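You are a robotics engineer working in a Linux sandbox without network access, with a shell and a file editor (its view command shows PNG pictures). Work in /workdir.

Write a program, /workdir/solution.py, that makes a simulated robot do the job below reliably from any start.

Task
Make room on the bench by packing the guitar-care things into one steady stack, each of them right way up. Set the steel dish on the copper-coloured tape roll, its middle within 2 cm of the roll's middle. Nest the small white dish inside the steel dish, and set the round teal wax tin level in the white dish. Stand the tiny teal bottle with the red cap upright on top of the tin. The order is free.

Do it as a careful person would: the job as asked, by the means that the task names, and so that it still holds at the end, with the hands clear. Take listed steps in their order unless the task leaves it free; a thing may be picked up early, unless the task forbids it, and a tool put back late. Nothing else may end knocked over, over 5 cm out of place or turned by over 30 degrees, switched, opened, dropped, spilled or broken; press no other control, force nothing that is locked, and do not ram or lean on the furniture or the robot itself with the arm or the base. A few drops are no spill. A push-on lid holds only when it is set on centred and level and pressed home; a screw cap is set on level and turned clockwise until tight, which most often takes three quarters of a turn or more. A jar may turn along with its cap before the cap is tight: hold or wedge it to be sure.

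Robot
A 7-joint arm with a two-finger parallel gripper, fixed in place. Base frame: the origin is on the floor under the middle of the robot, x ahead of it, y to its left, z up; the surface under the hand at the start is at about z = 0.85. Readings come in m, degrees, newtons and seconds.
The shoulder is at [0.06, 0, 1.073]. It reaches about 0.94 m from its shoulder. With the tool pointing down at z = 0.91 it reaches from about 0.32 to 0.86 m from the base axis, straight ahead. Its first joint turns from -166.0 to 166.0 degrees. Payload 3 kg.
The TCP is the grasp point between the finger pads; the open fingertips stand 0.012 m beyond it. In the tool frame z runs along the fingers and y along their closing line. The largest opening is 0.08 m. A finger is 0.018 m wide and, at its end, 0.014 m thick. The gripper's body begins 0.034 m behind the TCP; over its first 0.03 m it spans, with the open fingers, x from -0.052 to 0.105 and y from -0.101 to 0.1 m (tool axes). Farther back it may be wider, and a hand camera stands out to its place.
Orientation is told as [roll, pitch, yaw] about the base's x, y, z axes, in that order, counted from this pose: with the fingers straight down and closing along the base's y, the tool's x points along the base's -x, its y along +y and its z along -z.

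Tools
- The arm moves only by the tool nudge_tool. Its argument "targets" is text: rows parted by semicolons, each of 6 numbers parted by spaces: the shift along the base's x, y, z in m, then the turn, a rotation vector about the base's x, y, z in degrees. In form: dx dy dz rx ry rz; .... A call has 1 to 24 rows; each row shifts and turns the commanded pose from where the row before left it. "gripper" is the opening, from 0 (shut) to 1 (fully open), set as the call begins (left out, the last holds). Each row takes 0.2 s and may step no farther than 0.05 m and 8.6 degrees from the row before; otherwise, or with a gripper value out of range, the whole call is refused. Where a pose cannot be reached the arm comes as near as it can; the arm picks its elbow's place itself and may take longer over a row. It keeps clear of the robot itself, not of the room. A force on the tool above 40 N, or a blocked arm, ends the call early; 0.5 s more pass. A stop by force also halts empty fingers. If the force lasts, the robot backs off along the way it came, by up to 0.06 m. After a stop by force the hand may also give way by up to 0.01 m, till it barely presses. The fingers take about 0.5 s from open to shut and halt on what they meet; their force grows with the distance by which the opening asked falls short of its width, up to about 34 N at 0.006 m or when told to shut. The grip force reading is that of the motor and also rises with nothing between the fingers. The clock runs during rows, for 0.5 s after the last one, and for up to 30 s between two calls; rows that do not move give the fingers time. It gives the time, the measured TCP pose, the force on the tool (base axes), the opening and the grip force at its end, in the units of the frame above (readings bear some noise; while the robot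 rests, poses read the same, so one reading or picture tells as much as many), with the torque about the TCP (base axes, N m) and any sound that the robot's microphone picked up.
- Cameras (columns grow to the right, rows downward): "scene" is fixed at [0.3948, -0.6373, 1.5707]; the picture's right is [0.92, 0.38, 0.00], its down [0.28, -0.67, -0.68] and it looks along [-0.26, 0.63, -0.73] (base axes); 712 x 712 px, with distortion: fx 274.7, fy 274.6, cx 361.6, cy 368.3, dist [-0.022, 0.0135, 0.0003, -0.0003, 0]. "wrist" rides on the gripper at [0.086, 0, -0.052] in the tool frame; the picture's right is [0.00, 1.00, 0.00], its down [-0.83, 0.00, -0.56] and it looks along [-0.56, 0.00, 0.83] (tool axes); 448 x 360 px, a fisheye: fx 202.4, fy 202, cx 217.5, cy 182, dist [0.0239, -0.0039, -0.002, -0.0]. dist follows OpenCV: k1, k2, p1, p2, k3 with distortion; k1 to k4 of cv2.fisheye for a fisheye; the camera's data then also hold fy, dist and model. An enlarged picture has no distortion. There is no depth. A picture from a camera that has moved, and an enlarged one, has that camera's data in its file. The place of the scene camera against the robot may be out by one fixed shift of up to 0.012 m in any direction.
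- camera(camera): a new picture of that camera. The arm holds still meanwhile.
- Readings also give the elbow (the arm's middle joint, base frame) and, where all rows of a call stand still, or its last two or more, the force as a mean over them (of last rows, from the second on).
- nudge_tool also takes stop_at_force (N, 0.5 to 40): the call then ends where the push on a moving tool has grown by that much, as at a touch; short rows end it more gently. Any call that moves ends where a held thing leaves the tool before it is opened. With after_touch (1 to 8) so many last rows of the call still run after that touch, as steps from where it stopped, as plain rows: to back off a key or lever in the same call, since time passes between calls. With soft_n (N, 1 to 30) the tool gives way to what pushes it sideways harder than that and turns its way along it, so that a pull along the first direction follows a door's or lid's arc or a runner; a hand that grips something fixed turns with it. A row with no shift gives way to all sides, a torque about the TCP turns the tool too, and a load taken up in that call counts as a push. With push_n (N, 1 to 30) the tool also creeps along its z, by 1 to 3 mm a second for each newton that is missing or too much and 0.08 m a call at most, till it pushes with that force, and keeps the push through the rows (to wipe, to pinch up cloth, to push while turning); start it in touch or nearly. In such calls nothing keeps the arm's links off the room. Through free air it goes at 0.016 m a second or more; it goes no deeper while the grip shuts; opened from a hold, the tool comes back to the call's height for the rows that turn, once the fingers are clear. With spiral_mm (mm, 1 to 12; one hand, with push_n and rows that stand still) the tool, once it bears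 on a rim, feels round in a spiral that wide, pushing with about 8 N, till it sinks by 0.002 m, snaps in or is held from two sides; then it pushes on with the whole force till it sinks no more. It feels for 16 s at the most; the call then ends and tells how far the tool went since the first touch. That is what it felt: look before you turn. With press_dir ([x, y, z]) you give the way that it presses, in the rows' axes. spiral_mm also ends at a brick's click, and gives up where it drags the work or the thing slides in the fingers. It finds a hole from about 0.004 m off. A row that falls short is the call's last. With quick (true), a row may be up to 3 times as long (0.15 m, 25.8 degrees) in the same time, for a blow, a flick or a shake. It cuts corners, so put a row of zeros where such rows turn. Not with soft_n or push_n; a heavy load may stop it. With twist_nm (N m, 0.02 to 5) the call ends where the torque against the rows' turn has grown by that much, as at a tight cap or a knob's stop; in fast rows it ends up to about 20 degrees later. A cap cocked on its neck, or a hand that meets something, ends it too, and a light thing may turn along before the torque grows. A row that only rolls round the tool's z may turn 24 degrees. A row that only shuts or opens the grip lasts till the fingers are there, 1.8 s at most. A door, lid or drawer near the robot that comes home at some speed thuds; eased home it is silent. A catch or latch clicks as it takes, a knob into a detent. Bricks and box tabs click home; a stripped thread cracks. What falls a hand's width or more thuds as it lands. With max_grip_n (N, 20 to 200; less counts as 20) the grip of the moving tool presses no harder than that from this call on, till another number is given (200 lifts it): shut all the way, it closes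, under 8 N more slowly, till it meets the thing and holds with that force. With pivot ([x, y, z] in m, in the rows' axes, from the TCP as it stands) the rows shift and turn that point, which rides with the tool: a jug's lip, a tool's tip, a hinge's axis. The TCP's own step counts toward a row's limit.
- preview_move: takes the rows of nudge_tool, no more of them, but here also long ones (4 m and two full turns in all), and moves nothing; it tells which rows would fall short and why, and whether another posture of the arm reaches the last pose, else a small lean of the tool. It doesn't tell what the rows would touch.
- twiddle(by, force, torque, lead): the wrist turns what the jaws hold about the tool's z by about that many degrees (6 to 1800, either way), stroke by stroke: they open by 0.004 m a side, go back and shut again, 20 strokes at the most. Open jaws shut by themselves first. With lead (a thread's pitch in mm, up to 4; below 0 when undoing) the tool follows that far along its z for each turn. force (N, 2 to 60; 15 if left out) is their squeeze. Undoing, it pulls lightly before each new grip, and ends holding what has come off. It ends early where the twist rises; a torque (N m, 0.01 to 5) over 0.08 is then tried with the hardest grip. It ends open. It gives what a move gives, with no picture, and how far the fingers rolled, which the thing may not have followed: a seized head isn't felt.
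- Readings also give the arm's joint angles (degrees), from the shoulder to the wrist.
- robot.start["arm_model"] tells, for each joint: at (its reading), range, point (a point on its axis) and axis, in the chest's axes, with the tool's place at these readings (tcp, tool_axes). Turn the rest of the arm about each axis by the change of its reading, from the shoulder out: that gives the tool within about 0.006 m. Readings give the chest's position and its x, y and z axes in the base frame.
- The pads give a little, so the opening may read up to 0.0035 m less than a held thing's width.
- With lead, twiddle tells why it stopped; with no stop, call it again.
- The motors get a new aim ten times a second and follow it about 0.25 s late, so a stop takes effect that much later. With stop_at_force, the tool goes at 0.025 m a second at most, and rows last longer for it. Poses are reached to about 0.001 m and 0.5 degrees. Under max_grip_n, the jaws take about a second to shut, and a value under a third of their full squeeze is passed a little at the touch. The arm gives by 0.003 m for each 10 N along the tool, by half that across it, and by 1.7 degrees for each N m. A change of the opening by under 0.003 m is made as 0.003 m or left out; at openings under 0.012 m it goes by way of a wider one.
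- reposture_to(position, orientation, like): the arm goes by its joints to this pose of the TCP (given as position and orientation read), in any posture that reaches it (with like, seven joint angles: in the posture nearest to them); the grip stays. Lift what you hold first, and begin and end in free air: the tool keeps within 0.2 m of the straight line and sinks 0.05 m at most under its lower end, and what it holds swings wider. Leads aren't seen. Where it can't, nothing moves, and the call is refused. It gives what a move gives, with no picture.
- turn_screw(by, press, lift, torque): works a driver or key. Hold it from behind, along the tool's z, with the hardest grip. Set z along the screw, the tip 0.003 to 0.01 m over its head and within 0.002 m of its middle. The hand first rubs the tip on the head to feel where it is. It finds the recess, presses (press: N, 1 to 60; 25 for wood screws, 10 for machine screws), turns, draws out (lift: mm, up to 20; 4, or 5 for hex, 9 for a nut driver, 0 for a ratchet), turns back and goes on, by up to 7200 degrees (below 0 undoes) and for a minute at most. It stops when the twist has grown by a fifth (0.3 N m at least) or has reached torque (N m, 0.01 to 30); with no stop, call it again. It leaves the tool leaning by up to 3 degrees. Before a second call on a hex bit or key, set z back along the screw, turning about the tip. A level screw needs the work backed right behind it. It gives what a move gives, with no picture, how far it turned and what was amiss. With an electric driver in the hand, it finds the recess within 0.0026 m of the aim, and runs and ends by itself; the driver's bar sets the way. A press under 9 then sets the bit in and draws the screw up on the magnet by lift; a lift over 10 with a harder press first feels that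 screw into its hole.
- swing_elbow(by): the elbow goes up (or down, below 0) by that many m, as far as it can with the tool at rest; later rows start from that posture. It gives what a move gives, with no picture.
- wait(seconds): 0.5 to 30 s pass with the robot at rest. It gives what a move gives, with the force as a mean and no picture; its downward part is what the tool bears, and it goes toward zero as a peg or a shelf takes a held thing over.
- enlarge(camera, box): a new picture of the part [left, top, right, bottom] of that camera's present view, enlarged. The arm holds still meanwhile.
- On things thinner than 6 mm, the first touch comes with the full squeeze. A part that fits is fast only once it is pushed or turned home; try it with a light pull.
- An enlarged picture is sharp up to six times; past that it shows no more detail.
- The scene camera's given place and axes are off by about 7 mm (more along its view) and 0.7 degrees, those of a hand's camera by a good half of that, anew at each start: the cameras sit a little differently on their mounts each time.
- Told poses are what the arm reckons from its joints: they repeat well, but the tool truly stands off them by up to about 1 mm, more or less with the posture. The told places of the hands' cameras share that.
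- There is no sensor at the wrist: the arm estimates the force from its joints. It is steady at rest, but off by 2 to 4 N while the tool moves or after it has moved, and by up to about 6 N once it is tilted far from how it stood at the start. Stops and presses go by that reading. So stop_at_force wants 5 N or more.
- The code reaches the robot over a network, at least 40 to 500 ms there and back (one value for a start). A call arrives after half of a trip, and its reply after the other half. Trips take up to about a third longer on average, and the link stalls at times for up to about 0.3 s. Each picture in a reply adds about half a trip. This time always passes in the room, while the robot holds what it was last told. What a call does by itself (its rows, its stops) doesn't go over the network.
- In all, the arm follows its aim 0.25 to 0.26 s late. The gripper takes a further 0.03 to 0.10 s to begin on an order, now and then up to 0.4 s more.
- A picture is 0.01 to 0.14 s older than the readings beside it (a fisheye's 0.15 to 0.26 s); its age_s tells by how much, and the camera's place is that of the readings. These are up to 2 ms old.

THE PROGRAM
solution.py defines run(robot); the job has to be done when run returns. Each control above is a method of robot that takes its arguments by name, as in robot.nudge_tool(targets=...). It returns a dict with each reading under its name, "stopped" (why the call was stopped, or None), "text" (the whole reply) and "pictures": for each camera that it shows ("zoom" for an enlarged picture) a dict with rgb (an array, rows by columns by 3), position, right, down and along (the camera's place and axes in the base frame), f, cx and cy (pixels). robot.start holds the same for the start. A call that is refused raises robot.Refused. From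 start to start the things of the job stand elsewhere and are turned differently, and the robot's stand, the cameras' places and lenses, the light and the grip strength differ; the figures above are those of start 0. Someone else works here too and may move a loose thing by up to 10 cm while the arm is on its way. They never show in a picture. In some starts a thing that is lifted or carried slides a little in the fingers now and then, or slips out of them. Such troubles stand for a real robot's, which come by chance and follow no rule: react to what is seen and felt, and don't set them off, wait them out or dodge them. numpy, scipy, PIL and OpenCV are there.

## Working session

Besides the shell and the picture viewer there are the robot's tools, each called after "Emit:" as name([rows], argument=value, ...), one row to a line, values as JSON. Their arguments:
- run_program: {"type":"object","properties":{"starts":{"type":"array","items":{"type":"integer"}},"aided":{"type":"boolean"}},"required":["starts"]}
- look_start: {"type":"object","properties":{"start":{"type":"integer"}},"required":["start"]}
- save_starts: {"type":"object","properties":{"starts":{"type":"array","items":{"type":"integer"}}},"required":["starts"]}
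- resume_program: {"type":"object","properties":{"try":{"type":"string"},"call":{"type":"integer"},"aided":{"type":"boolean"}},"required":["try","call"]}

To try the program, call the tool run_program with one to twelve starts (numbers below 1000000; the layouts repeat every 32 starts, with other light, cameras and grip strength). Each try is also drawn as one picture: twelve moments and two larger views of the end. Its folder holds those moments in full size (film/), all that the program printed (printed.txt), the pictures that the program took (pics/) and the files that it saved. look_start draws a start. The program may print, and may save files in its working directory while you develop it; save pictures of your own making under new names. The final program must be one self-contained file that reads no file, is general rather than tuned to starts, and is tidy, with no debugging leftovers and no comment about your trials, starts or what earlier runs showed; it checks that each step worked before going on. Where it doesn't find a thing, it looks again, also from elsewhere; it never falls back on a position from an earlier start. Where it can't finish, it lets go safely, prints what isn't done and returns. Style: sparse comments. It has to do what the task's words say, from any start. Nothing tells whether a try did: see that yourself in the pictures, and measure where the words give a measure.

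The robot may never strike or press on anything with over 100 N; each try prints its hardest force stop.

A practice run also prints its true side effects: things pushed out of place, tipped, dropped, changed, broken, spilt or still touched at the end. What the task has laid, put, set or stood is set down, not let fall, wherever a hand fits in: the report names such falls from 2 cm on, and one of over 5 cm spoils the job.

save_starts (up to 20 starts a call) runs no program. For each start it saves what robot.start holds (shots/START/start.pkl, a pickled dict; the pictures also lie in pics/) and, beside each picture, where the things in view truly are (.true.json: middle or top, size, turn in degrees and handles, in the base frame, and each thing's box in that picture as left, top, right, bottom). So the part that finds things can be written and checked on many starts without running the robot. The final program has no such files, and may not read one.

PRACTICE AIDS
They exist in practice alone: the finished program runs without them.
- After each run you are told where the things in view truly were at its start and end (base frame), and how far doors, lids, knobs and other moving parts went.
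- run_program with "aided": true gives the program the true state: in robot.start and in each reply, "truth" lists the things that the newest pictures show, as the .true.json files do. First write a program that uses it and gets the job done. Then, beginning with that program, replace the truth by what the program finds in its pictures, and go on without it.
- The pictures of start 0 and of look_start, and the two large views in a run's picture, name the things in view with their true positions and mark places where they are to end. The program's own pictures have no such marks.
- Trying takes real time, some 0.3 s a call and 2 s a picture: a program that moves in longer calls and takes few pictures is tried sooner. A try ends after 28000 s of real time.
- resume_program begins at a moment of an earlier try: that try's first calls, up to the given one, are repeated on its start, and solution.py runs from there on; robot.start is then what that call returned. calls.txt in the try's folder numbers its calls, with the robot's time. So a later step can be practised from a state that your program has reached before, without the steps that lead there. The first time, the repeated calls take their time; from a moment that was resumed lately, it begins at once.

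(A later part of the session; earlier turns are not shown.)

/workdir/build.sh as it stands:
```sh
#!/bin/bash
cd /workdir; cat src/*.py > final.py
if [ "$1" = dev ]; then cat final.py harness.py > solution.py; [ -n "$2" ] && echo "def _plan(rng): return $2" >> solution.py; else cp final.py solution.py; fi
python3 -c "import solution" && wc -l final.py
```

```bash
cd /workdir; cat src/5_job.py; cat harness.py
```

```text
@dataclass(frozen=True)
class Grip:
    """A way to hold a thing, in m. A pitch leans the hand about its closing line, camera upward."""
    depth: float  # height of the fingertips over the thing's foot
    pitches: range
    ready: float
    held: tuple
    loose: float
    wall: float = 0.0  # radius of the wall that is pinched, if the fingers don't span the thing

    def styles(self):
        """The hand's poses, given from the foot of the upright thing."""
        if self.wall:
            return [Pose(np.array([0, side * self.wall, self.depth + TIP]), turn((1, 0, 0), -20 * side) @ DOWN)
                    for side in (-1, 1)]
        return [Pose((self.depth + 0.0055 * np.cos(np.radians(pitch)) + 0.009 * abs(np.sin(np.radians(pitch)))) * UP,
                     turn((0, 1, 0), pitch) @ DOWN).backed(TIP - 0.0055) for pitch in self.pitches]


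GRIPS = {
    STEEL: [Grip(0.0173, range(1), 0.026, (0.002, 0.009), 0.020, wall=0.0479)],
    WHITE: [Grip(0.020, range(-150, 151, 10), 0.080, (0.052, 0.071), 0.080)],
    TIN: [Grip(0.021, range(-150, 151, 10), 0.070, (0.043, 0.052), 0.056)],
    BOTTLE: [Grip(0.016, range(-120, 121, 5), 0.040, (0.018, 0.025), 0.036)],
}
BY_THE_CAP = Grip(0.034, range(14, 27), 0.024, (0.011, 0.024), 0.030)


def block(xs, ys, zs):
    steps = [np.linspace(*ends, int(abs(ends[1] - ends[0]) / 0.012) + 2) for ends in (xs, ys, zs)]
    return np.stack(np.meshgrid(*steps), -1).reshape(-1, 3)


HAND = np.vstack([block((-0.02, 0.02), (-0.102, 0.102), (-0.05, -0.034)),
                  block((-0.027, 0.027), (-0.104, 0.104), (-0.11, -0.05)),
                  block((-0.052, -0.03), (-0.015, 0.015), (-0.085, -0.036)),
                  block((0.08, 0.106), (-0.013, 0.013), (-0.075, -0.046)),
                  block((-0.045, 0.045), (-0.04, 0.04), (-0.2, -0.11))])


def hand_at(pose):
    return pose.tcp + HAND @ pose.axes.T


def fingers_at(pose, opening):
    finger = np.vstack([block((-0.009, 0.009), (0, 0.014), (-0.012, TIP)),
                        block((-0.01, 0.01), (0.012, 0.026), (-0.034, -0.014))]) + [0, opening / 2, 0]
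    return pose.tcp + np.vstack([finger, finger * [1, -1, 1]]) @ pose.axes.T


def off_bench(pose, opening):
    return hand_at(pose)[:, 2].min() > BENCH + 0.008 and fingers_at(pose, opening)[:, 2].min() > BENCH + 0.002


def hand_room(pose, relief):
    return min(relief.room(hand_at(pose.backed(distance))) for distance in (0, 0.03, 0.06))


def awkwardness(pose, opening, relief):
    cramped = max(0, 1 - hand_room(pose, relief) / 0.03) ** 2
    cramped += max(0, 0.5 - relief.room(fingers_at(pose, opening)) / 0.015) ** 2
    outward = max(0, -pose.axes[:, 2] @ heading(bearing(pose.tcp)))
    return 3 * cramped + pose.lean / 80 + 0.3 * outward + abs(pose.attitude[0] - 20) / 1500


def all_round(style, place):
    """The pose, given from the foot of the upright thing, at every yaw about the thing's axis."""
    frame = swing(UP, place.axis) @ turn(UP, np.degrees(np.arctan2(place.axis[1], place.axis[0])))
    turns = [frame @ turn(UP, yaw) for yaw in range(0, 360, 10)]
    return [Pose(place.foot + axes @ style.tcp, axes @ style.axes) for axes in turns]


def lookout(shape, point, visited):
    """A high pose that shows the point. Unless the hand has been there, it stays over the bench's clear front."""
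    distance = apart(point, SHOULDER)
    if shape is not BOTTLE or distance < 0.56:
        return posed(around(bearing(point), np.clip(distance - 0.045, 0.33, 0.5), BENCH + 0.3))
    if visited:
        return posed(around(bearing(point), np.clip(distance - 0.1, 0.5, 0.74), BENCH + 0.23), 180, (0, 20, 0))
    return posed(around(bearing(point), np.clip(distance - 0.12, 0.48, 0.52), BENCH + 0.32), 180, (0, 30, 0))


def seated(shape, base):
    return upright(shape, base.foot, base.foot[2] + base.shape.seat)


def matches(place, wanted, play=0.009):
    return apart(place.foot, wanted.foot) < play and abs(place.foot[2] - wanted.foot[2]) < 0.005 and place.tilt < 4.5


class Job:
    def __init__(self, robot):
        self.arm = Arm(robot)
        self.eyes = Eyes(robot, self.arm)
        self.stack = []
        self.around_stack = None
        self.last_seen = {}
        self.handled = set()
        self.vacant = []
        self.grip = None
        self.held = None

    @property
    def seat(self):
        """Where the next thing belongs."""
        return seated(STACK[len(self.stack)], self.stack[-1])

    def look_from(self, pose):
        self.arm.untwist()
        self.arm.travel(pose)
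        return self.eyes.wide()

    def hints(self, shape):
        """Points worth a closer look, and whether the hand has been there."""
        def suggested(*views):
            spots = [s for view in views for s in spot(view, shape, SHOULDER, 0.93)]
            return [(place.foot, False) for _, place in sorted(spots, key=lambda s: -s[0])[:3]]

        if shape in self.last_seen:
            yield self.last_seen[shape], shape in self.handled
        yield from suggested(*([self.eyes.scene()] if shape in self.handled else self.eyes.start_views))
        for angle in (70, 25, -25, -70):
            view = self.look_from(lookout(shape, around(angle, 0.6, BENCH), False))
            yield from suggested(view, self.eyes.scene())

    def look_near(self, shape, point, visited):
        view = self.look_from(lookout(shape, point, visited))
        place = self.eyes.search(view, shape, point)
        if shape is TAPE or not (place or shape in self.last_seen):
            return place, None
        survey = self.eyes.survey(place.foot if place else point)
        if shape in self.handled or not place:
            places = [place, self.eyes.search_fallen(survey, shape, self.stack)]
            if apart(point, self.seat.foot) < 0.15:
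                places.append(self.eyes.measure(self.seat, others=self.stack))
            place = max(filter(None, places), key=lambda found: found.support, default=None)
        return place, survey

    def find(self, shape):
        """The thing's place, and a survey of what is around it."""
        tried = []
        for point, visited in self.hints(shape):
            if abs(bearing(point)) < 130 and all(apart(point, other) > 0.06 for other in tried):
                tried += [] if visited else [point]
                place, survey = self.look_near(shape, point, visited)
                if place:
                    self.last_seen[shape] = place.foot
                    return place, survey
        raise Impasse(f"the {shape.name} is nowhere to be seen")

    def easiest(self, options, rise):
        """The first of the options (cost, pose, ...), by cost, that the arm reaches with room to rise."""
        for option in sorted(options, key=lambda option: option[0]):
            pose = option[1]
            if self.arm.reaches(pose, pose.moved(rise * UP)):
                return option[1:]
        raise Impasse("no pose of the hand is within reach")

    def placements(self, style):
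        """The poses from which a thing held like that goes onto the stack, in the camera's sight."""
        poses = all_round(style, self.seat)
        hand = hand_at(poses[0])
        if style.axes[2, 0] < -0.36 or not off_bench(poses[0], FULL_OPENING):
            return []
        return poses if min(member.gaps(hand).min() for member in self.stack) > 0.005 else []

    def plan_grasp(self, place, survey):
        """A pose and a grip; if it can be, one with which the thing goes straight onto the stack."""
        relief = Relief(survey, place, self.stack)
        place = place if place.tilt > 6 else Place(place.shape, place.foot, UP)
        if place.shape is BOTTLE and place.tilt < 6:
            return self.plan_cap_grasp(place, survey, relief)
        options = []
        for grip in GRIPS[place.shape]:
            for style in grip.styles():
                poses = [pose for pose in all_round(style, place) if pose.lean < 45 and off_bench(pose, grip.ready)]
                direct = poses and any(self.arm.reaches(pose, pose.moved(0.05 * UP))
                                       for pose in self.placements(style)[::3])
                cost = style.lean / 200 + (0 if direct else 1.5)
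                options += [(cost + awkwardness(pose, grip.ready, relief), pose, grip) for pose in poses]
        pose, grip = self.easiest(options, 0.12)
        if hand_room(pose, relief) < -0.008:
            raise Impasse(f"the hand has no room to take the {place.shape.name}")
        return pose, grip

    def plan_cap_grasp(self, place, survey, relief):
        """The fingers have least in their way if the hand comes in square to the bench, camera outward."""
        square = bench_normal(survey.views[0], place.foot) + 176
        options = []
        for style in BY_THE_CAP.styles():
            for yaw in range(-150, 181, 30):
                axes = turn(UP, square + yaw)
                pose = Pose(place.foot + axes @ style.tcp, axes @ style.axes)
                options.append((abs(yaw) / 30 + pose.lean / 20 + max(0, -hand_room(pose, relief)) / 0.005, pose))
        return *self.easiest(options, 0.09), BY_THE_CAP

    def approach(self, shape):
        """Brings the open fingers to just over the thing; gives its place and the pose that takes it."""
        place, survey = self.find(shape)
        grasp, self.grip = self.plan_grasp(place, survey)
        if shape is not BOTTLE and shape not in self.handled:
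            self.vacant.append((place.foot, Relief(survey, place)))
        self.arm.grip(self.grip.ready)
        self.arm.travel(grasp.backed(0.13 if self.grip is BY_THE_CAP else 0.09))
        for distance in (0.03, 0.02):
            seen = self.eyes.measure(place, others=self.stack)
            if seen is None:
                raise Setback(f"the {shape.name} is no longer where it was")
            grasp = grasp.moved(seen.middle - place.middle)
            place, self.last_seen[shape] = seen, seen.foot
            if matches(place, self.seat):
                break
            self.arm.go(grasp.backed(distance), within=0.001, stop_at_force=12)
        return place, grasp

    def holds(self):
        low, high = self.grip.held
        return low < self.arm.opening < high

    def take(self, place, grasp):
        arm = self.arm
        self.handled.add(place.shape)
        arm.move(grasp, stop_at_force=7)
        if np.linalg.norm(arm.pose.tcp - grasp.tcp) > 0.004:
            raise Setback(f"the hand meets something on its way to the {place.shape.name}")
        arm.grip(0)
        if not self.holds():
            arm.grip(self.grip.ready)
            raise Setback(f"the {place.shape.name} isn't in the fingers")
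        self.held = arm.pose.to_tool(place)

    def lift(self):
        """Raises the thing over the stack and the bench's low things, and draws it to the clear front."""
        arm, place = self.arm, self.arm.pose.to_base(self.held)
        height = max(BENCH + 0.058, self.stack[-1].top[2] + 0.013) + 0.025 * ramp(place.tilt, 20, 60)
        if 0.05 < apart(place.middle, self.seat.foot) < 0.09:
            arm.go(arm.pose.moved(0.012 * unit((place.middle - self.seat.foot) * [1, 1, 0]) + 0.005 * UP))
        arm.go(arm.pose.moved((height - arm.pose.to_base(self.held).lowest) * UP), 0.02)
        if place.shape is BOTTLE and apart(arm.pose.tcp, SHOULDER) > 0.6:
            outward = unit(arm.pose.axes[:, 2] * [1, 1, 0]) if self.grip is BY_THE_CAP else heading(bearing(place.foot))
            arm.go(arm.pose.moved(-min(0.24, apart(arm.pose.tcp, SHOULDER) - 0.48) * outward), 0.03)
        return height

    def holding(self, place, axes):
        """The pose that has the held thing at that place, turning least from these axes."""
        axes = swing(axes @ self.held.axis, place.axis) @ axes
        return Pose(place.foot - axes @ self.held.foot, axes)

    def look_at_held(self):
        """Measures the thing in the fingers anew; gives it and the close-up, which shows the stack too."""
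        guess = self.arm.pose.to_base(self.held)
        view = self.eyes.close_up(guess, self.stack[-1])
        for shift, lean in ((0.003, 6), (0.006, 20)):
            place = best_fit(view, guess, shift, lean)
            if place.support > SURE and self.holds():
                self.held = self.arm.pose.to_tool(place)
                return place, view
        raise Setback(f"the {guess.shape.name} has shifted in the fingers")

    def shift_stack(self, top):
        shift = (top.foot - self.stack[-1].foot) * [1, 1, 0]
        self.stack = [Place(member.shape, member.foot + shift, UP) for member in self.stack]

    def follow_stack(self, view, held):
        """Measures the top of the stack from beside the held thing, searching if it was moved."""
        was = self.stack[-1]
        now = best_fit(view, was, (0.004, 0.004, 0.001), 1, [held])
        if now.support < SURE:
            now = self.eyes.search(self.eyes.wide(), was.shape, was.foot, was.foot[2], [held])
        if not now or not matches(now, was, 0.15):
            raise Setback("the stack is no longer as it was")
        self.shift_stack(now)

    def put(self, height):
        arm, shape = self.arm, self.held.shape
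        poses = self.placements(self.holding(upright(shape, np.zeros(3), 0), DOWN))
        if not poses:
            raise Setback(f"the {shape.name} has to be taken another way")
        options = [(awkwardness(pose, 0, self.around_stack), pose) for pose in poses]
        axes = self.easiest(options, 0.05)[0].axes
        for _ in range(5):
            arm.go(self.holding(upright(shape, self.seat.foot, height), axes), 0.03)
            place, view = self.look_at_held()
            self.follow_stack(view, place)
            if apart(place.foot, self.seat.foot) < 0.005:
                break
        seat = self.seat
        arm.go(self.holding(upright(shape, seat.foot, self.stack[-1].top[2] + 0.009), axes), 0.02, within=0.001)
        arm.move(self.holding(seat, axes).moved(-0.003 * UP), 0.004, stop_at_force=5)
        place, _ = self.look_at_held()
        if apart(place.foot, seat.foot) > 0.006 or place.foot[2] > seat.foot[2] + 0.008:
            raise Setback(f"the {shape.name} doesn't come down on its seat")
        self.release()
        place = self.eyes.measure(seat, 0.004, 4, self.stack)
        if not place or not matches(place, seat):
            raise Setback(f"the {shape.name} doesn't sit right")
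        return place

    def release(self):
        self.arm.grip(self.grip.loose)
        self.last_seen[self.held.shape], self.held = self.arm.pose.to_base(self.held).foot, None
        self.arm.go(self.arm.pose.backed(0.035), 0.01)
        self.arm.go(self.arm.pose.moved(0.035 * UP))

    def park(self):
        """Sets the held thing down where another once stood: upright if the hand allows it, else on its side."""
        arm, shape = self.arm, self.held.shape
        axis = DOWN @ self.held.axis
        axis = UP if angle_between(axis, UP) < 35 else unit(axis * [1, 1, 0])
        place = Place(shape, -shape.height / 2 * axis, axis)
        style = self.holding(place, DOWN).moved(-place.lowest * UP)
        options = [(awkwardness(pose, self.grip.loose, relief) + abs(apart(foot, SHOULDER) - 0.5), pose)
                   for foot, relief in self.vacant for pose in all_round(style, upright(shape, foot))]
        pose, = self.easiest(options, 0.12)
        arm.go(arm.pose.at_least(pose.tcp[2] + 0.08), 0.02)
        arm.go(pose.at_least(arm.pose.tcp[2]), 0.03)
        arm.go(pose.moved(0.015 * UP), 0.02)
        arm.move(pose.moved(-0.004 * UP), 0.004, stop_at_force=5)
        self.release()

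    def take_stock(self):
        """Keeps of the stack what still stands."""
        view = self.look_from(lookout(TAPE, self.stack[-1].foot, True))
        while self.stack:
            was = self.stack[-1]
            now = self.eyes.measure(was, others=self.stack[:-1])
            now = now or self.eyes.search(view, was.shape, was.foot, was.foot[2], self.stack[:-1])
            if now and matches(now, was, 0.15):
                return self.shift_stack(now)
            self.last_seen[self.stack.pop().shape] = was.foot

    def recover(self):
        """Leaves the hand empty and clear, having set down whatever it still holds."""
        arm, parked = self.arm, False
        for _ in range(3):
            if self.held:
                arm.grip(0)
            if self.held and arm.opening > 0.0015:
                try:
                    self.park()
                    parked = True
                except Setback as setback:
                    print(f"While setting a thing aside: {setback}")
        if self.held:
            self.last_seen[self.held.shape], self.held = arm.pose.tcp, None
        arm.move(arm.pose.backed(0.03), 0.01)
        arm.move(arm.pose.at_least(CRUISE))
        return parked

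    def lay_foundation(self):
        tape, _ = self.find(TAPE)
        self.stack = [self.eyes.calibrate(tape)]
        self.arm.travel(lookout(TAPE, tape.foot, True))
        self.around_stack = Relief(self.eyes.survey(self.stack[0].foot), self.stack[0])

    def add_next(self):
        place, grasp = self.approach(self.seat.shape)
        if not matches(place, self.seat):
            self.take(place, grasp)
            place = self.put(self.lift())
        self.stack.append(upright(place.shape, place.foot, self.seat.foot[2]))

    def build(self):
        """Tells whether the whole stack was seen to stand in the end."""
        doubt, impasses = False, 0
        for _ in range(24):
            try:
                if doubt or len(self.stack) == len(STACK):
                    self.take_stock()
                if len(self.stack) == len(STACK):
                    return True
                doubt = False
                self.add_next() if self.stack else self.lay_foundation()
            except Setback as setback:
                print(f"Setback: {setback}")
                doubt = self.recover() or doubt
                impasses += isinstance(setback, Impasse)
                if impasses == 2:
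                    break
        return False


def run(robot):
    job = Job(robot)
    if job.build():
        print("The stack is complete.")
    else:
        missing = ", ".join(shape.name for shape in STACK[len(job.stack):])
        print(f"Not stacked: {missing}." if missing else "The stack could not be checked.")


# ---- dev harness ----
import pickle as _pk, traceback as _tb, io as _io, contextlib as _cl, zlib as _z
_LOG=[]; _run=run; _bf=best_fit; _T={}; _BRIEF=[]
_NM=dict(zip(STACK,['roll of copper tape','steel parts dish','small oil dish','wax tin','small oil bottle']))
def _f(v,k=1000,n=1): return np.round(np.asarray(v)*k,n).tolist()
def best_fit(view,guess,shift,lean,others=()):
    p=_bf(view,guess,shift,lean,others); t=_T.get(_NM.get(guess.shape))
    print('    fit',guess.shape.name,'pic',len(_LOG)-1,'sup %.2f'%p.support,'foot',_f(p.foot,1,4),'tilt %.1f'%p.tilt,'d',_f(p.foot-guess.foot),*(['ERR',_f(p.middle-t['centre']),t['tilt']] if t else []))
    _LOG[-1].setdefault('fits',[]).append((guess.shape.name,guess.foot,guess.axis,p.foot,p.axis,p.support,shift,lean,[(o.shape.name,o.foot,o.axis) for o in others]))
    return p
class _R:
    def __init__(s,r): s.r=r; s.start=r.start; s.Refused=r.Refused; s.last=r.start; s.n=0
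    def __getattr__(s,k):
        def call(**a):
            o=getattr(s.r,k)(**a); s.n+=1
            for t in o.get('truth') or []: _T[t['name']]=t
            if 'position' in o:
                s.last=o
                print('  #%d'%s.n,o['clock'],k[:6] if k!='nudge_tool' else '',{x[:5]:v for x,v in a.items() if x in ('gripper','stop_at_force')} or '',o['position'],o['orientation'],'op',o['opening'],'F',o['contact_force'],'q',[int(x) for x in o['joint angles']],'el %.2f'%o['elbow'][2],(o['stopped'] or '')[:60],'SHORT' if 'out of reach' in o['text'] else '',o.get('heard') or '')
            for c,p in (o.get('pictures') or {}).items():
                q=dict(p); q['rgb']=cv2.imencode('.jpg',p['rgb'][:,:,::-1],[1,97,cv2.IMWRITE_JPEG_SAMPLING_FACTOR,cv2.IMWRITE_JPEG_SAMPLING_FACTOR_444])[1]
                _LOG.append(dict(cam=c,n=s.n,pic=q,pos=s.last['position'],ori=s.last['orientation'],op=s.last['opening'],mount=_J[0].eyes.mount.copy(),truth=dict(_T),stack=[(m.shape.name,m.foot) for m in _J[0].stack]))
            return o
        return call
_J=[]
def _trace(cls,name):
    f=getattr(cls,name)
    def g(self,*a,**k):
        if cls is Job and not _J: _J.append(self)
        print(name,*[x.name if isinstance(x,Shape) else (_f(x,1,3) if isinstance(x,np.ndarray) else '') for x in a]); r=f(self,*a,**k)
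        if name=='calibrate': print('  mount',_f(self.mount[:3]),_f(np.degrees(self.mount[3:]),1,2),'tape',_f(r.foot,1,4))
        if name=='survey':
            for e in _LOG[-3:]: e['survey']=a[0]
        if name=='find':
            t=_T.get(_NM[a[0]])
            if r[0].tilt>6 or r[0].foot[2]>0.865: _BRIEF.append('found %s tilt %.0f z %.3f (true %s)'%(a[0].name,r[0].tilt,r[0].middle[2],t and (t['tilt'],t['centre'][2])))
        if name=='easiest': print('  pose',_f(r[0].tcp,1,4),_f(r[0].attitude,1,1),'cost %.2f'%min(o[0] for o in a[0] if o[1] is r[0]))
        return r
    setattr(cls,name,g)
for _n in ('build','lay_foundation','add_next','find','look_near','plan_grasp','easiest','take','lift','put','release','recover','park','take_stock'):
    _trace(Job,_n)
for _n in ('calibrate','survey','search_fallen'): _trace(Eyes,_n)
_PLAN=[]
_send=Arm.send
def _forced(self,rows,**o):
    job=_J[0]
    if job.held and not o and _PLAN and _PLAN[0][0]==job.held.shape.name:
        _,kind,d=_PLAN[0]; p=self.pose.to_base(job.held).middle; last=p
        for i,r in enumerate(rows):
            for share in np.linspace(0.1,1,10):
                q=p+r[:3]*share
                if (apart(q,job.seat.foot)<d if kind=='near' else apart(q,job.last_seen[job.held.shape])>d):
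                    s=_send(self,[*rows[:i],r*share])
                    if s: return s
                    _send(self,[r*0.3,np.zeros(6)],gripper=min(1,self.opening/0.08+0.25)); print('FORCED'); _BRIEF.append('forced %s'%(_PLAN.pop(0),))
                    self.note(self.robot.nudge_tool(targets='0 0 0.012 0 0 0'))
                    return 'forced slip'
            p=p+r[:3]
    return _send(self,rows,**o)
Arm.send=_forced
def _plan(rng): return []
def run(robot):
    rng=np.random.default_rng(_z.crc32(robot.start['pictures']['scene']['rgb'].tobytes())); _PLAN[:]=_plan(rng)
    b=_io.StringIO(); t0=time.process_time()
    with _cl.redirect_stdout(b):
        try: _run(_R(robot))
        except Exception: print(_tb.format_exc()); _BRIEF.append(_tb.format_exc()[-400:])
    open('trace.txt','w').write(b.getvalue()); _pk.dump(_LOG,open('log.pkl','wb'))
    print('; '.join([l[:60] for l in b.getvalue().split('\n') if l.startswith(('Setback','While','The stack','Not st'))]+_BRIEF))
    print('cpu %.0f'%(time.process_time()-t0),[(_f(_T[n]['centre'],1,3),_T[n]['tilt']) for n in _NM.values() if n in _T])
```

Emit:
run_program(starts=[25,29], aided=true)

```text
start 25: the program ran to its end; ended at 258 s after 176 calls; force stops 0; side effects: none; picture: runs/014_start25/film.png
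truly, at the start (base frame, m): steel parts dish middle [0.323, 0.193, 0.865], turned 24.0 degrees; roll of copper tape middle [0.486, 0.128, 0.862], turned -97.0 degrees; small oil dish middle [0.084, 0.336, 0.864], turned -129.0 degrees; wax tin middle [0.247, 0.361, 0.865], turned 78.0 degrees; small oil bottle middle [0.479, 0.609, 0.878], turned -45.0 degrees; yellow duster middle [-0.019, 0.573, 0.851], its own corners [[-0.21, 0.575, 0.851], [-0.029, 0.388, 0.851], [0.162, 0.569, 0.851], [-0.019, 0.755, 0.851]], 100% lying open; stained rag middle [0.34, 0.547, 0.88], its own corners [[0.264, 0.6, 0.854], [0.361, 0.455, 0.855], [0.419, 0.5, 0.857], [0.334, 0.625, 0.853]], 71% lying open; low e tuning key middle [0.233, 0.675, 0.884], turned to 0.0 degrees (shut 0.0, open 360.0); a string tuning key middle [0.21, 0.703, 0.884], turned to 0.0 degrees (shut 0.0, open 360.0); d string tuning key middle [0.188, 0.731, 0.884], turned to 0.0 degrees (shut 0.0, open 360.0); neck rest middle [0.423, 0.567, 0.877], turned -45.0 degrees; truss rod wrench middle [0.454, 0.446, 0.858], turned -45.0 degrees; black bench mat middle [0.388, 0.648, 0.851], turned -45.0 degrees
truly, at the end (base frame, m): steel parts dish middle [0.485, 0.128, 0.88], turned -7.0 degrees; roll of copper tape middle [0.486, 0.128, 0.862], turned -97.0 degrees; small oil dish middle [0.485, 0.127, 0.893], turned -179.0 degrees; wax tin middle [0.485, 0.127, 0.9], turned -42.0 degrees; small oil bottle middle [0.484, 0.128, 0.938], turned 35.0 degrees; low e string end middle [0.753, 0.151, 0.905]; a string end middle [0.755, 0.151, 0.905]; d string end middle [0.757, 0.152, 0.906]; g string end middle [0.765, 0.15, 0.907]; b string end middle [0.768, 0.15, 0.907]; electric guitar middle [0.538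, 0.454, 0.885], turned -45.0 degrees; grey ruled work mat middle [0.59, 0.378, 0.854], turned -45.0 degrees; truss rod wrench middle [0.454, 0.446, 0.858], turned -45.0 degrees
truly, parts that move: low e tuning key turns from 0 (shut) to 360 (open) degrees: 0 at the start, 0 to 0 on the way, 0 at the end; a string tuning key turns from 0 (shut) to 360 (open) degrees: 0 at the start, 0 to 0 on the way, 0 at the end; d string tuning key turns from 0 (shut) to 360 (open) degrees: 0 at the start, 0 to 0 on the way, 0 at the end; pickup selector lever turns from -30 (shut) to 30 (open) degrees: 0 at the start, 0 to 0 on the way, 0 at the end; bass knob turns from 0 (shut) to 300 (open) degrees: 0 at the start, 0 to 0 on the way, 0 at the end; treble knob turns from 0 (shut) to 300 (open) degrees: 0 at the start, 0 to 0 on the way, 0 at the end; felt polishing wheel turns from 0 (shut) to 360 (open) degrees: -0 at the start, -0 to -0 on the way, -0 at the end; rotary tool switch slides from 0 (shut) to 8 (open) mm: 0 at the start, 0 to 0 on the way, 0 at the end
Setback: forced slip; The stack is complete.; forced ('oil bottle', 'near', 0.17822808239676668); found oil bottle tilt 91 z 0.863 (true (90, 0.862))
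cpu 44 [([0.486, 0.128, 0.862], 0), ([0.485, 0.128, 0.88], 0), ([0.485, 0.127, 0.893], 0), ([0.485, 0.127, 0.9], 0), ([0.484, 0.128, 0.938], 0)]

start 29: the program ran to its end; ended at 307 s after 179 calls; force stops 0; side effects: none; picture: runs/014_start29/film.png
truly, at the start (base frame, m): steel parts dish middle [0.394, -0.174, 0.865], turned -112.0 degrees; roll of copper tape middle [0.275, -0.368, 0.862], turned -166.0 degrees; small oil dish middle [0.318, 0.168, 0.864], turned -8.0 degrees; wax tin middle [0.407, 0.181, 0.865], turned 102.0 degrees; small oil bottle middle [0.719, 0.142, 0.878], turned -90.0 degrees
truly, at the end (base frame, m): steel parts dish middle [0.274, -0.368, 0.88], turned 80.0 degrees; roll of copper tape middle [0.275, -0.368, 0.862], turned -166.0 degrees; small oil dish middle [0.27, -0.37, 0.893], turned -67.0 degrees; wax tin middle [0.27, -0.37, 0.9], turned -27.0 degrees; small oil bottle middle [0.269, -0.371, 0.938], turned 91.0 degrees; white plug adapter middle [0.35, -0.55, 0.875], turned -90.0 degrees
truly, parts that move: bass knob turns from 0 (shut) to 300 (open) degrees: 0 at the start, 0 to 0 on the way, 0 at the end; low e tuning key turns from 0 (shut) to 360 (open) degrees: 0 at the start, 0 to 0 on the way, 0 at the end; a string tuning key turns from 0 (shut) to 360 (open) degrees: 0 at the start, 0 to 0 on the way, 0 at the end; d string tuning key turns from 0 (shut) to 360 (open) degrees: 0 at the start, 0 to 0 on the way, 0 at the end; fan rotor turns from 0 (shut) to 360 (open) degrees: -0 at the start, -0 to -0 on the way, -0 at the end; fan head turns from -20 (shut) to 20 (open) degrees: 0 at the start, 0 to 0 on the way, 0 at the end; felt polishing wheel turns from 0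 (shut) to 360 (open) degrees: -0 at the start, -0 to -0 on the way, -0 at the end; high e tuning key turns from 0 (shut) to 360 (open) degrees: -0 at the start, -0 to -0 on the way, -0 at the end
Setback: forced slip; The stack is complete.; forced ('oil bottle', 'near', 0.09101667880967278)
cpu 42 [([0.275, -0.368, 0.862], 0), ([0.274, -0.368, 0.88], 0), ([0.27, -0.37, 0.893], 0), ([0.27, -0.37, 0.9], 0), ([0.269, -0.371, 0.938], 0)]
```

View /workdir/runs/014_start25/film.png

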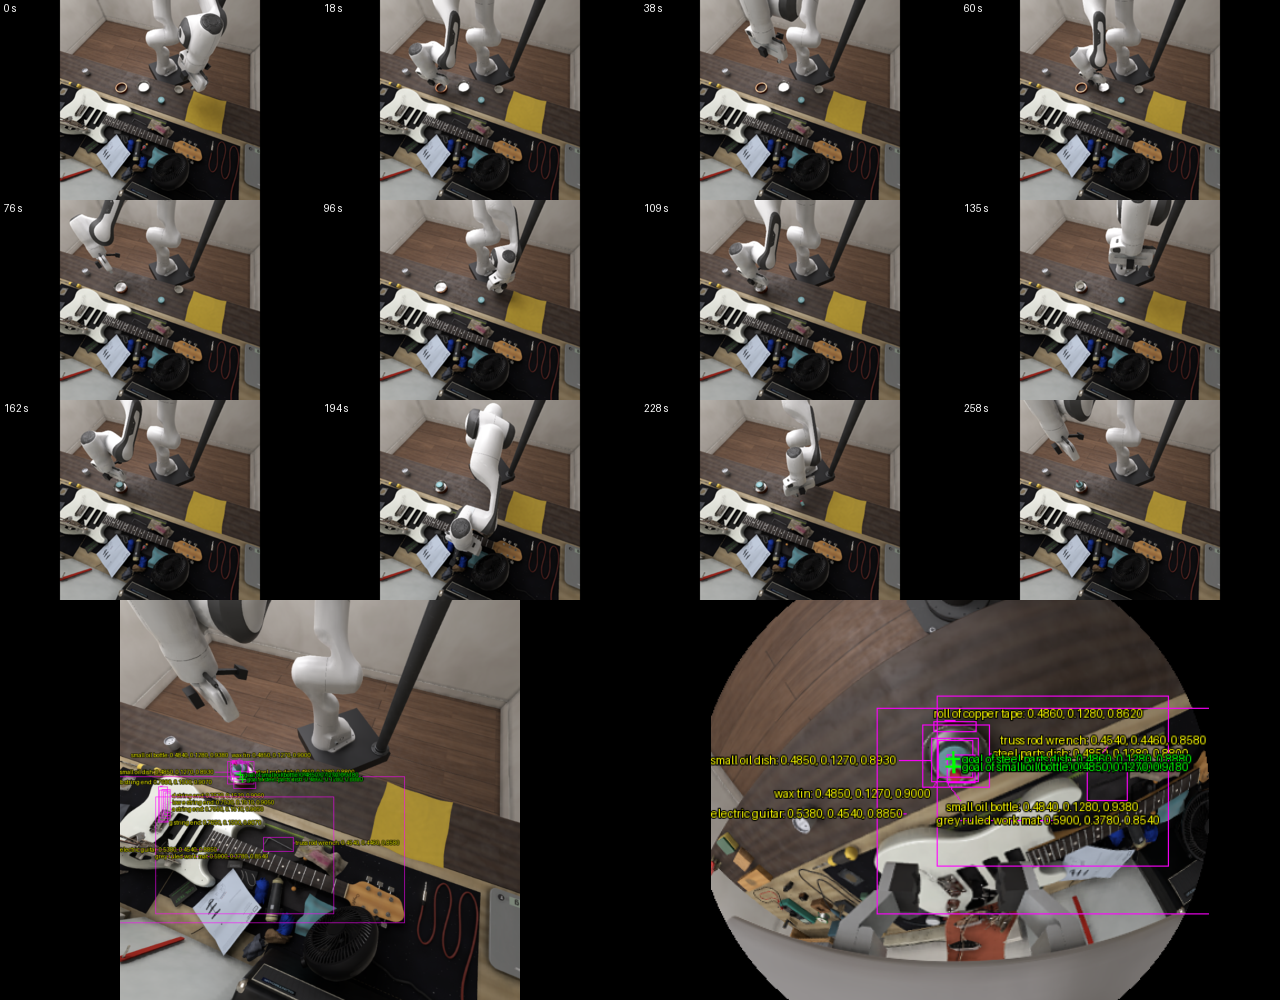

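```bash
cd /workdir; cut -c1-190 runs/014_start25/trace.txt | awk '/FORCED/{f=1} f' | head -120
```

```text
FORCED
  #137 204.8   [0.4003, 0.2721, 0.9894] [-0.3, 14.1, 159.7] op 0.0339 F [0.5, 0.2, -0.8] q [77, -18, -36, 149, -34, 44, -92] el 1.39   
Setback: forced slip
recover
  #138 205.9  {'gripp': 0.0} [0.4003, 0.2721, 0.9892] [-0.2, 14.1, 159.7] op 0.0 F [0.1, 0.1, -0.9] q [77, -18, -36, 149, -34, 44, -92] el 1.39   
  #139 206.9  {'gripp': 0.0} [0.4003, 0.2721, 0.9892] [-0.2, 14.1, 159.7] op 0.0 F [0.2, 0.3, -0.7] q [77, -18, -36, 149, -34, 44, -92] el 1.39   
  #140 207.8  {'gripp': 0.0} [0.4003, 0.2721, 0.9892] [-0.2, 14.1, 159.7] op 0.0 F [0.1, 0.2, -0.7] q [77, -18, -36, 149, -34, 44, -92] el 1.39   
  #141 209.4   [0.3938, 0.2748, 1.0181] [-0.3, 14.1, 159.7] op 0.0 F [0.8, -0.5, -0.3] q [78, -22, -35, 147, -34, 49, -92] el 1.39   
  #142 210.4   [0.3938, 0.2747, 1.0176] [-0.2, 14.1, 159.7] op 0.0 F [0.6, -0.1, 0.0] q [78, -22, -35, 147, -34, 49, -92] el 1.39   
add_next
find oil bottle
look_near oil bottle [0.4, 0.272, 0.989] 
  #143 214.5   [0.3646, 0.244, 1.1506] [0.2, 0.2, 38.5] op 0.0 F [-1.0, 0.2, -0.4] q [59, -32, -17, 136, -9, 74, 8] el 1.38   
  #144 215.5   [0.366, 0.2442, 1.1496] [-0.2, 0.0, 38.6] op 0.0 F [-0.6, 0.8, 0.2] q [59, -31, -17, 136, -9, 74, 8] el 1.38   
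survey [0.4, 0.272, 0.989]
  #147 217.5   [0.4045, 0.2751, 1.1499] [-0.2, 0.0, 38.6] op 0.0 F [0.4, 0.7, 0.8] q [60, -22, -18, 129, -7, 72, 6] el 1.40   
  #149 219.0   [0.3349, 0.2834, 1.149] [-0.3, 0.0, 38.6] op 0.0 F [0.1, -0.9, 1.9] q [62, -30, -14, 136, -7, 73, 14] el 1.39   
search_fallen  oil bottle 
    fit oil bottle pic 51 sup 0.95 foot [0.2507, 0.4048, 0.8635] tilt 90.6 d [0.0, 0.3, -0.1] ERR [-0.4, -0.2, 1.3] 90
plan_grasp  
easiest  
  pose [0.2494, 0.377, 0.8695] [23.9, 0.0, -15.6, 0.0] cost 0.57
  #152 224.9  {'gripp': 0.5} [0.335, 0.2834, 1.1491] [-0.3, 0.0, 38.6] op 0.04 F [0.1, -1.0, 1.9] q [62, -30, -14, 136, -7, 73, 14] el 1.39   
  #153 227.1   [0.248, 0.3533, 1.01] [0.2, -15.6, 87.3] op 0.04 F [1.2, -0.4, 0.6] q [80, -29, -22, 160, -6, 33, -23] el 1.39   
  #154 228.3   [0.2487, 0.3522, 0.9566] [0.2, -15.6, 87.3] op 0.04 F [1.3, -0.2, 0.0] q [83, -21, -25, 163, -3, 22, -26] el 1.40   
    fit oil bottle pic 52 sup 0.93 foot [0.2515, 0.4058, 0.8622] tilt 89.9 d [0.7, 0.9, -1.3] ERR [0.3, 0.7, 0.3] 90
  #156 232.1  {'stop_': 12} [0.2496, 0.3694, 0.8976] [-0.4, -15.9, 87.5] op 0.04 F [-0.1, 0.9, 1.2] q [96, -7, -34, 162, 14, 9, -38] el 1.40   
    fit oil bottle pic 53 sup 0.92 foot [0.2514, 0.4057, 0.8621] tilt 89.7 d [-0.1, -0.1, -0.1] ERR [0.3, 0.6, 0.3] 90
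  #158 234.0  {'stop_': 12} [0.2501, 0.3728, 0.8876] [0.3, -15.6, 86.8] op 0.04 F [0.3, -0.2, 0.3] q [101, -4, -37, 160, 23, 9, -45] el 1.39   
take  
  #159 235.6  {'stop_': 7} [0.2498, 0.3777, 0.8687] [-0.1, -15.5, 87.4] op 0.04 F [0.8, 1.9, 0.4] q [105, 2, -36, 157, 44, 8, -61] el 1.39   
  #160 236.7  {'gripp': 0.0} [0.2498, 0.3776, 0.8687] [-0.1, -15.5, 87.4] op 0.0213 F [0.6, 1.8, 0.6] q [105, 2, -36, 157, 44, 8, -61] el 1.39   
lift
  #161 238.7   [0.2499, 0.3777, 0.9713] [-0.1, -15.5, 87.4] op 0.0213 F [-0.6, 0.7, -0.9] q [89, -19, -29, 158, -6, 24, -22] el 1.40   
put 
easiest  
  pose [0.4839, 0.1337, 0.9432] [92.5, 0.1, 74.2, 0.0] cost 0.98
  #162 242.1   [0.4834, 0.1343, 0.982] [-0.8, 74.2, 109.2] op 0.0213 F [-0.5, 1.8, -0.8] q [77, 11, -36, 134, -59, 84, -35] el 1.37   
    fit oil bottle pic 54 sup 0.92 foot [0.4873, 0.1277, 0.9544] tilt 0.8 d [1.4, -0.7, 0.6] ERR [1.0, 0.8, 0.5] 1
    fit wax tin pic 54 sup 0.84 foot [0.4858, 0.1276, 0.8843] tilt 1.4 d [-0.5, -0.1, -0.7] ERR [1.0, 0.4, -0.7] 0
  #164 244.0   [0.4823, 0.1336, 0.9507] [2.3, 73.9, 112.1] op 0.0213 F [0.3, 0.6, 1.5] q [76, 16, -35, 134, -57, 80, -33] el 1.36   
  #165 245.0   [0.4825, 0.1339, 0.9523] [1.0, 73.6, 110.8] op 0.0213 F [0.2, 0.0, 0.1] q [76, 15, -35, 134, -57, 80, -33] el 1.36   
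  #166 246.6  {'stop_': 5} [0.4818, 0.1346, 0.9427] [1.7, 74.0, 111.9] op 0.0213 F [0.2, 1.5, 1.4] q [76, 17, -35, 134, -57, 79, -33] el 1.35 stopped in row 5: the force on the tool changed 
    fit oil bottle pic 55 sup 0.90 foot [0.4853, 0.1278, 0.9149] tilt 0.1 d [-0.1, -0.2, -0.1] ERR [1.4, -0.2, 0.0] 1
release
  #168 248.2  {'gripp': 0.44999999999999996} [0.4818, 0.1346, 0.9427] [1.7, 74.0, 111.9] op 0.0364 F [0.5, 1.4, 0.7] q [76, 17, -35, 134, -57, 79, -33] el 1.35   
  #169 249.7   [0.4699, 0.1656, 0.9523] [1.7, 74.0, 111.9] op 0.0364 F [1.0, -0.2, -1.3] q [77, 17, -32, 132, -54, 83, -34] el 1.35   
  #170 250.7   [0.4702, 0.1656, 0.9877] [1.7, 73.9, 111.9] op 0.0364 F [0.5, 0.2, -0.2] q [78, 12, -33, 132, -55, 87, -36] el 1.37   
    fit oil bottle pic 56 sup 0.92 foot [0.485, 0.1277, 0.9146] tilt 0.4 d [-0.8, 0.0, -0.4] ERR [1.1, -0.2, -0.3] 0
take_stock
  #172 252.3   [0.4701, 0.1657, 1.0093] [1.7, 74.0, 111.9] op 0.0364 F [0.8, 1.0, -0.6] q [78, 9, -32, 132, -56, 90, -37] el 1.37   
  #173 256.3   [0.4412, 0.1155, 1.1507] [-0.1, -0.1, 16.8] op 0.0364 F [0.5, 0.2, -0.9] q [57, -35, -33, 135, -19, 76, 17] el 1.37   
  #174 257.2   [0.4416, 0.1139, 1.1497] [-0.1, 0.0, 16.9] op 0.0364 F [-0.8, 1.1, -0.5] q [57, -35, -33, 135, -19, 76, 17] el 1.37   
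    fit oil bottle pic 58 sup 0.78 foot [0.4858, 0.1288, 0.9118] tilt 0.9 d [0.8, 1.1, -3.2] ERR [2.1, 0.7, -3.1] 0
The stack is complete.
```

```bash
cd /workdir; ./build.sh dev; rm -rf src_v2; cp -r src src_v2
```

```text
1185 final.py
```

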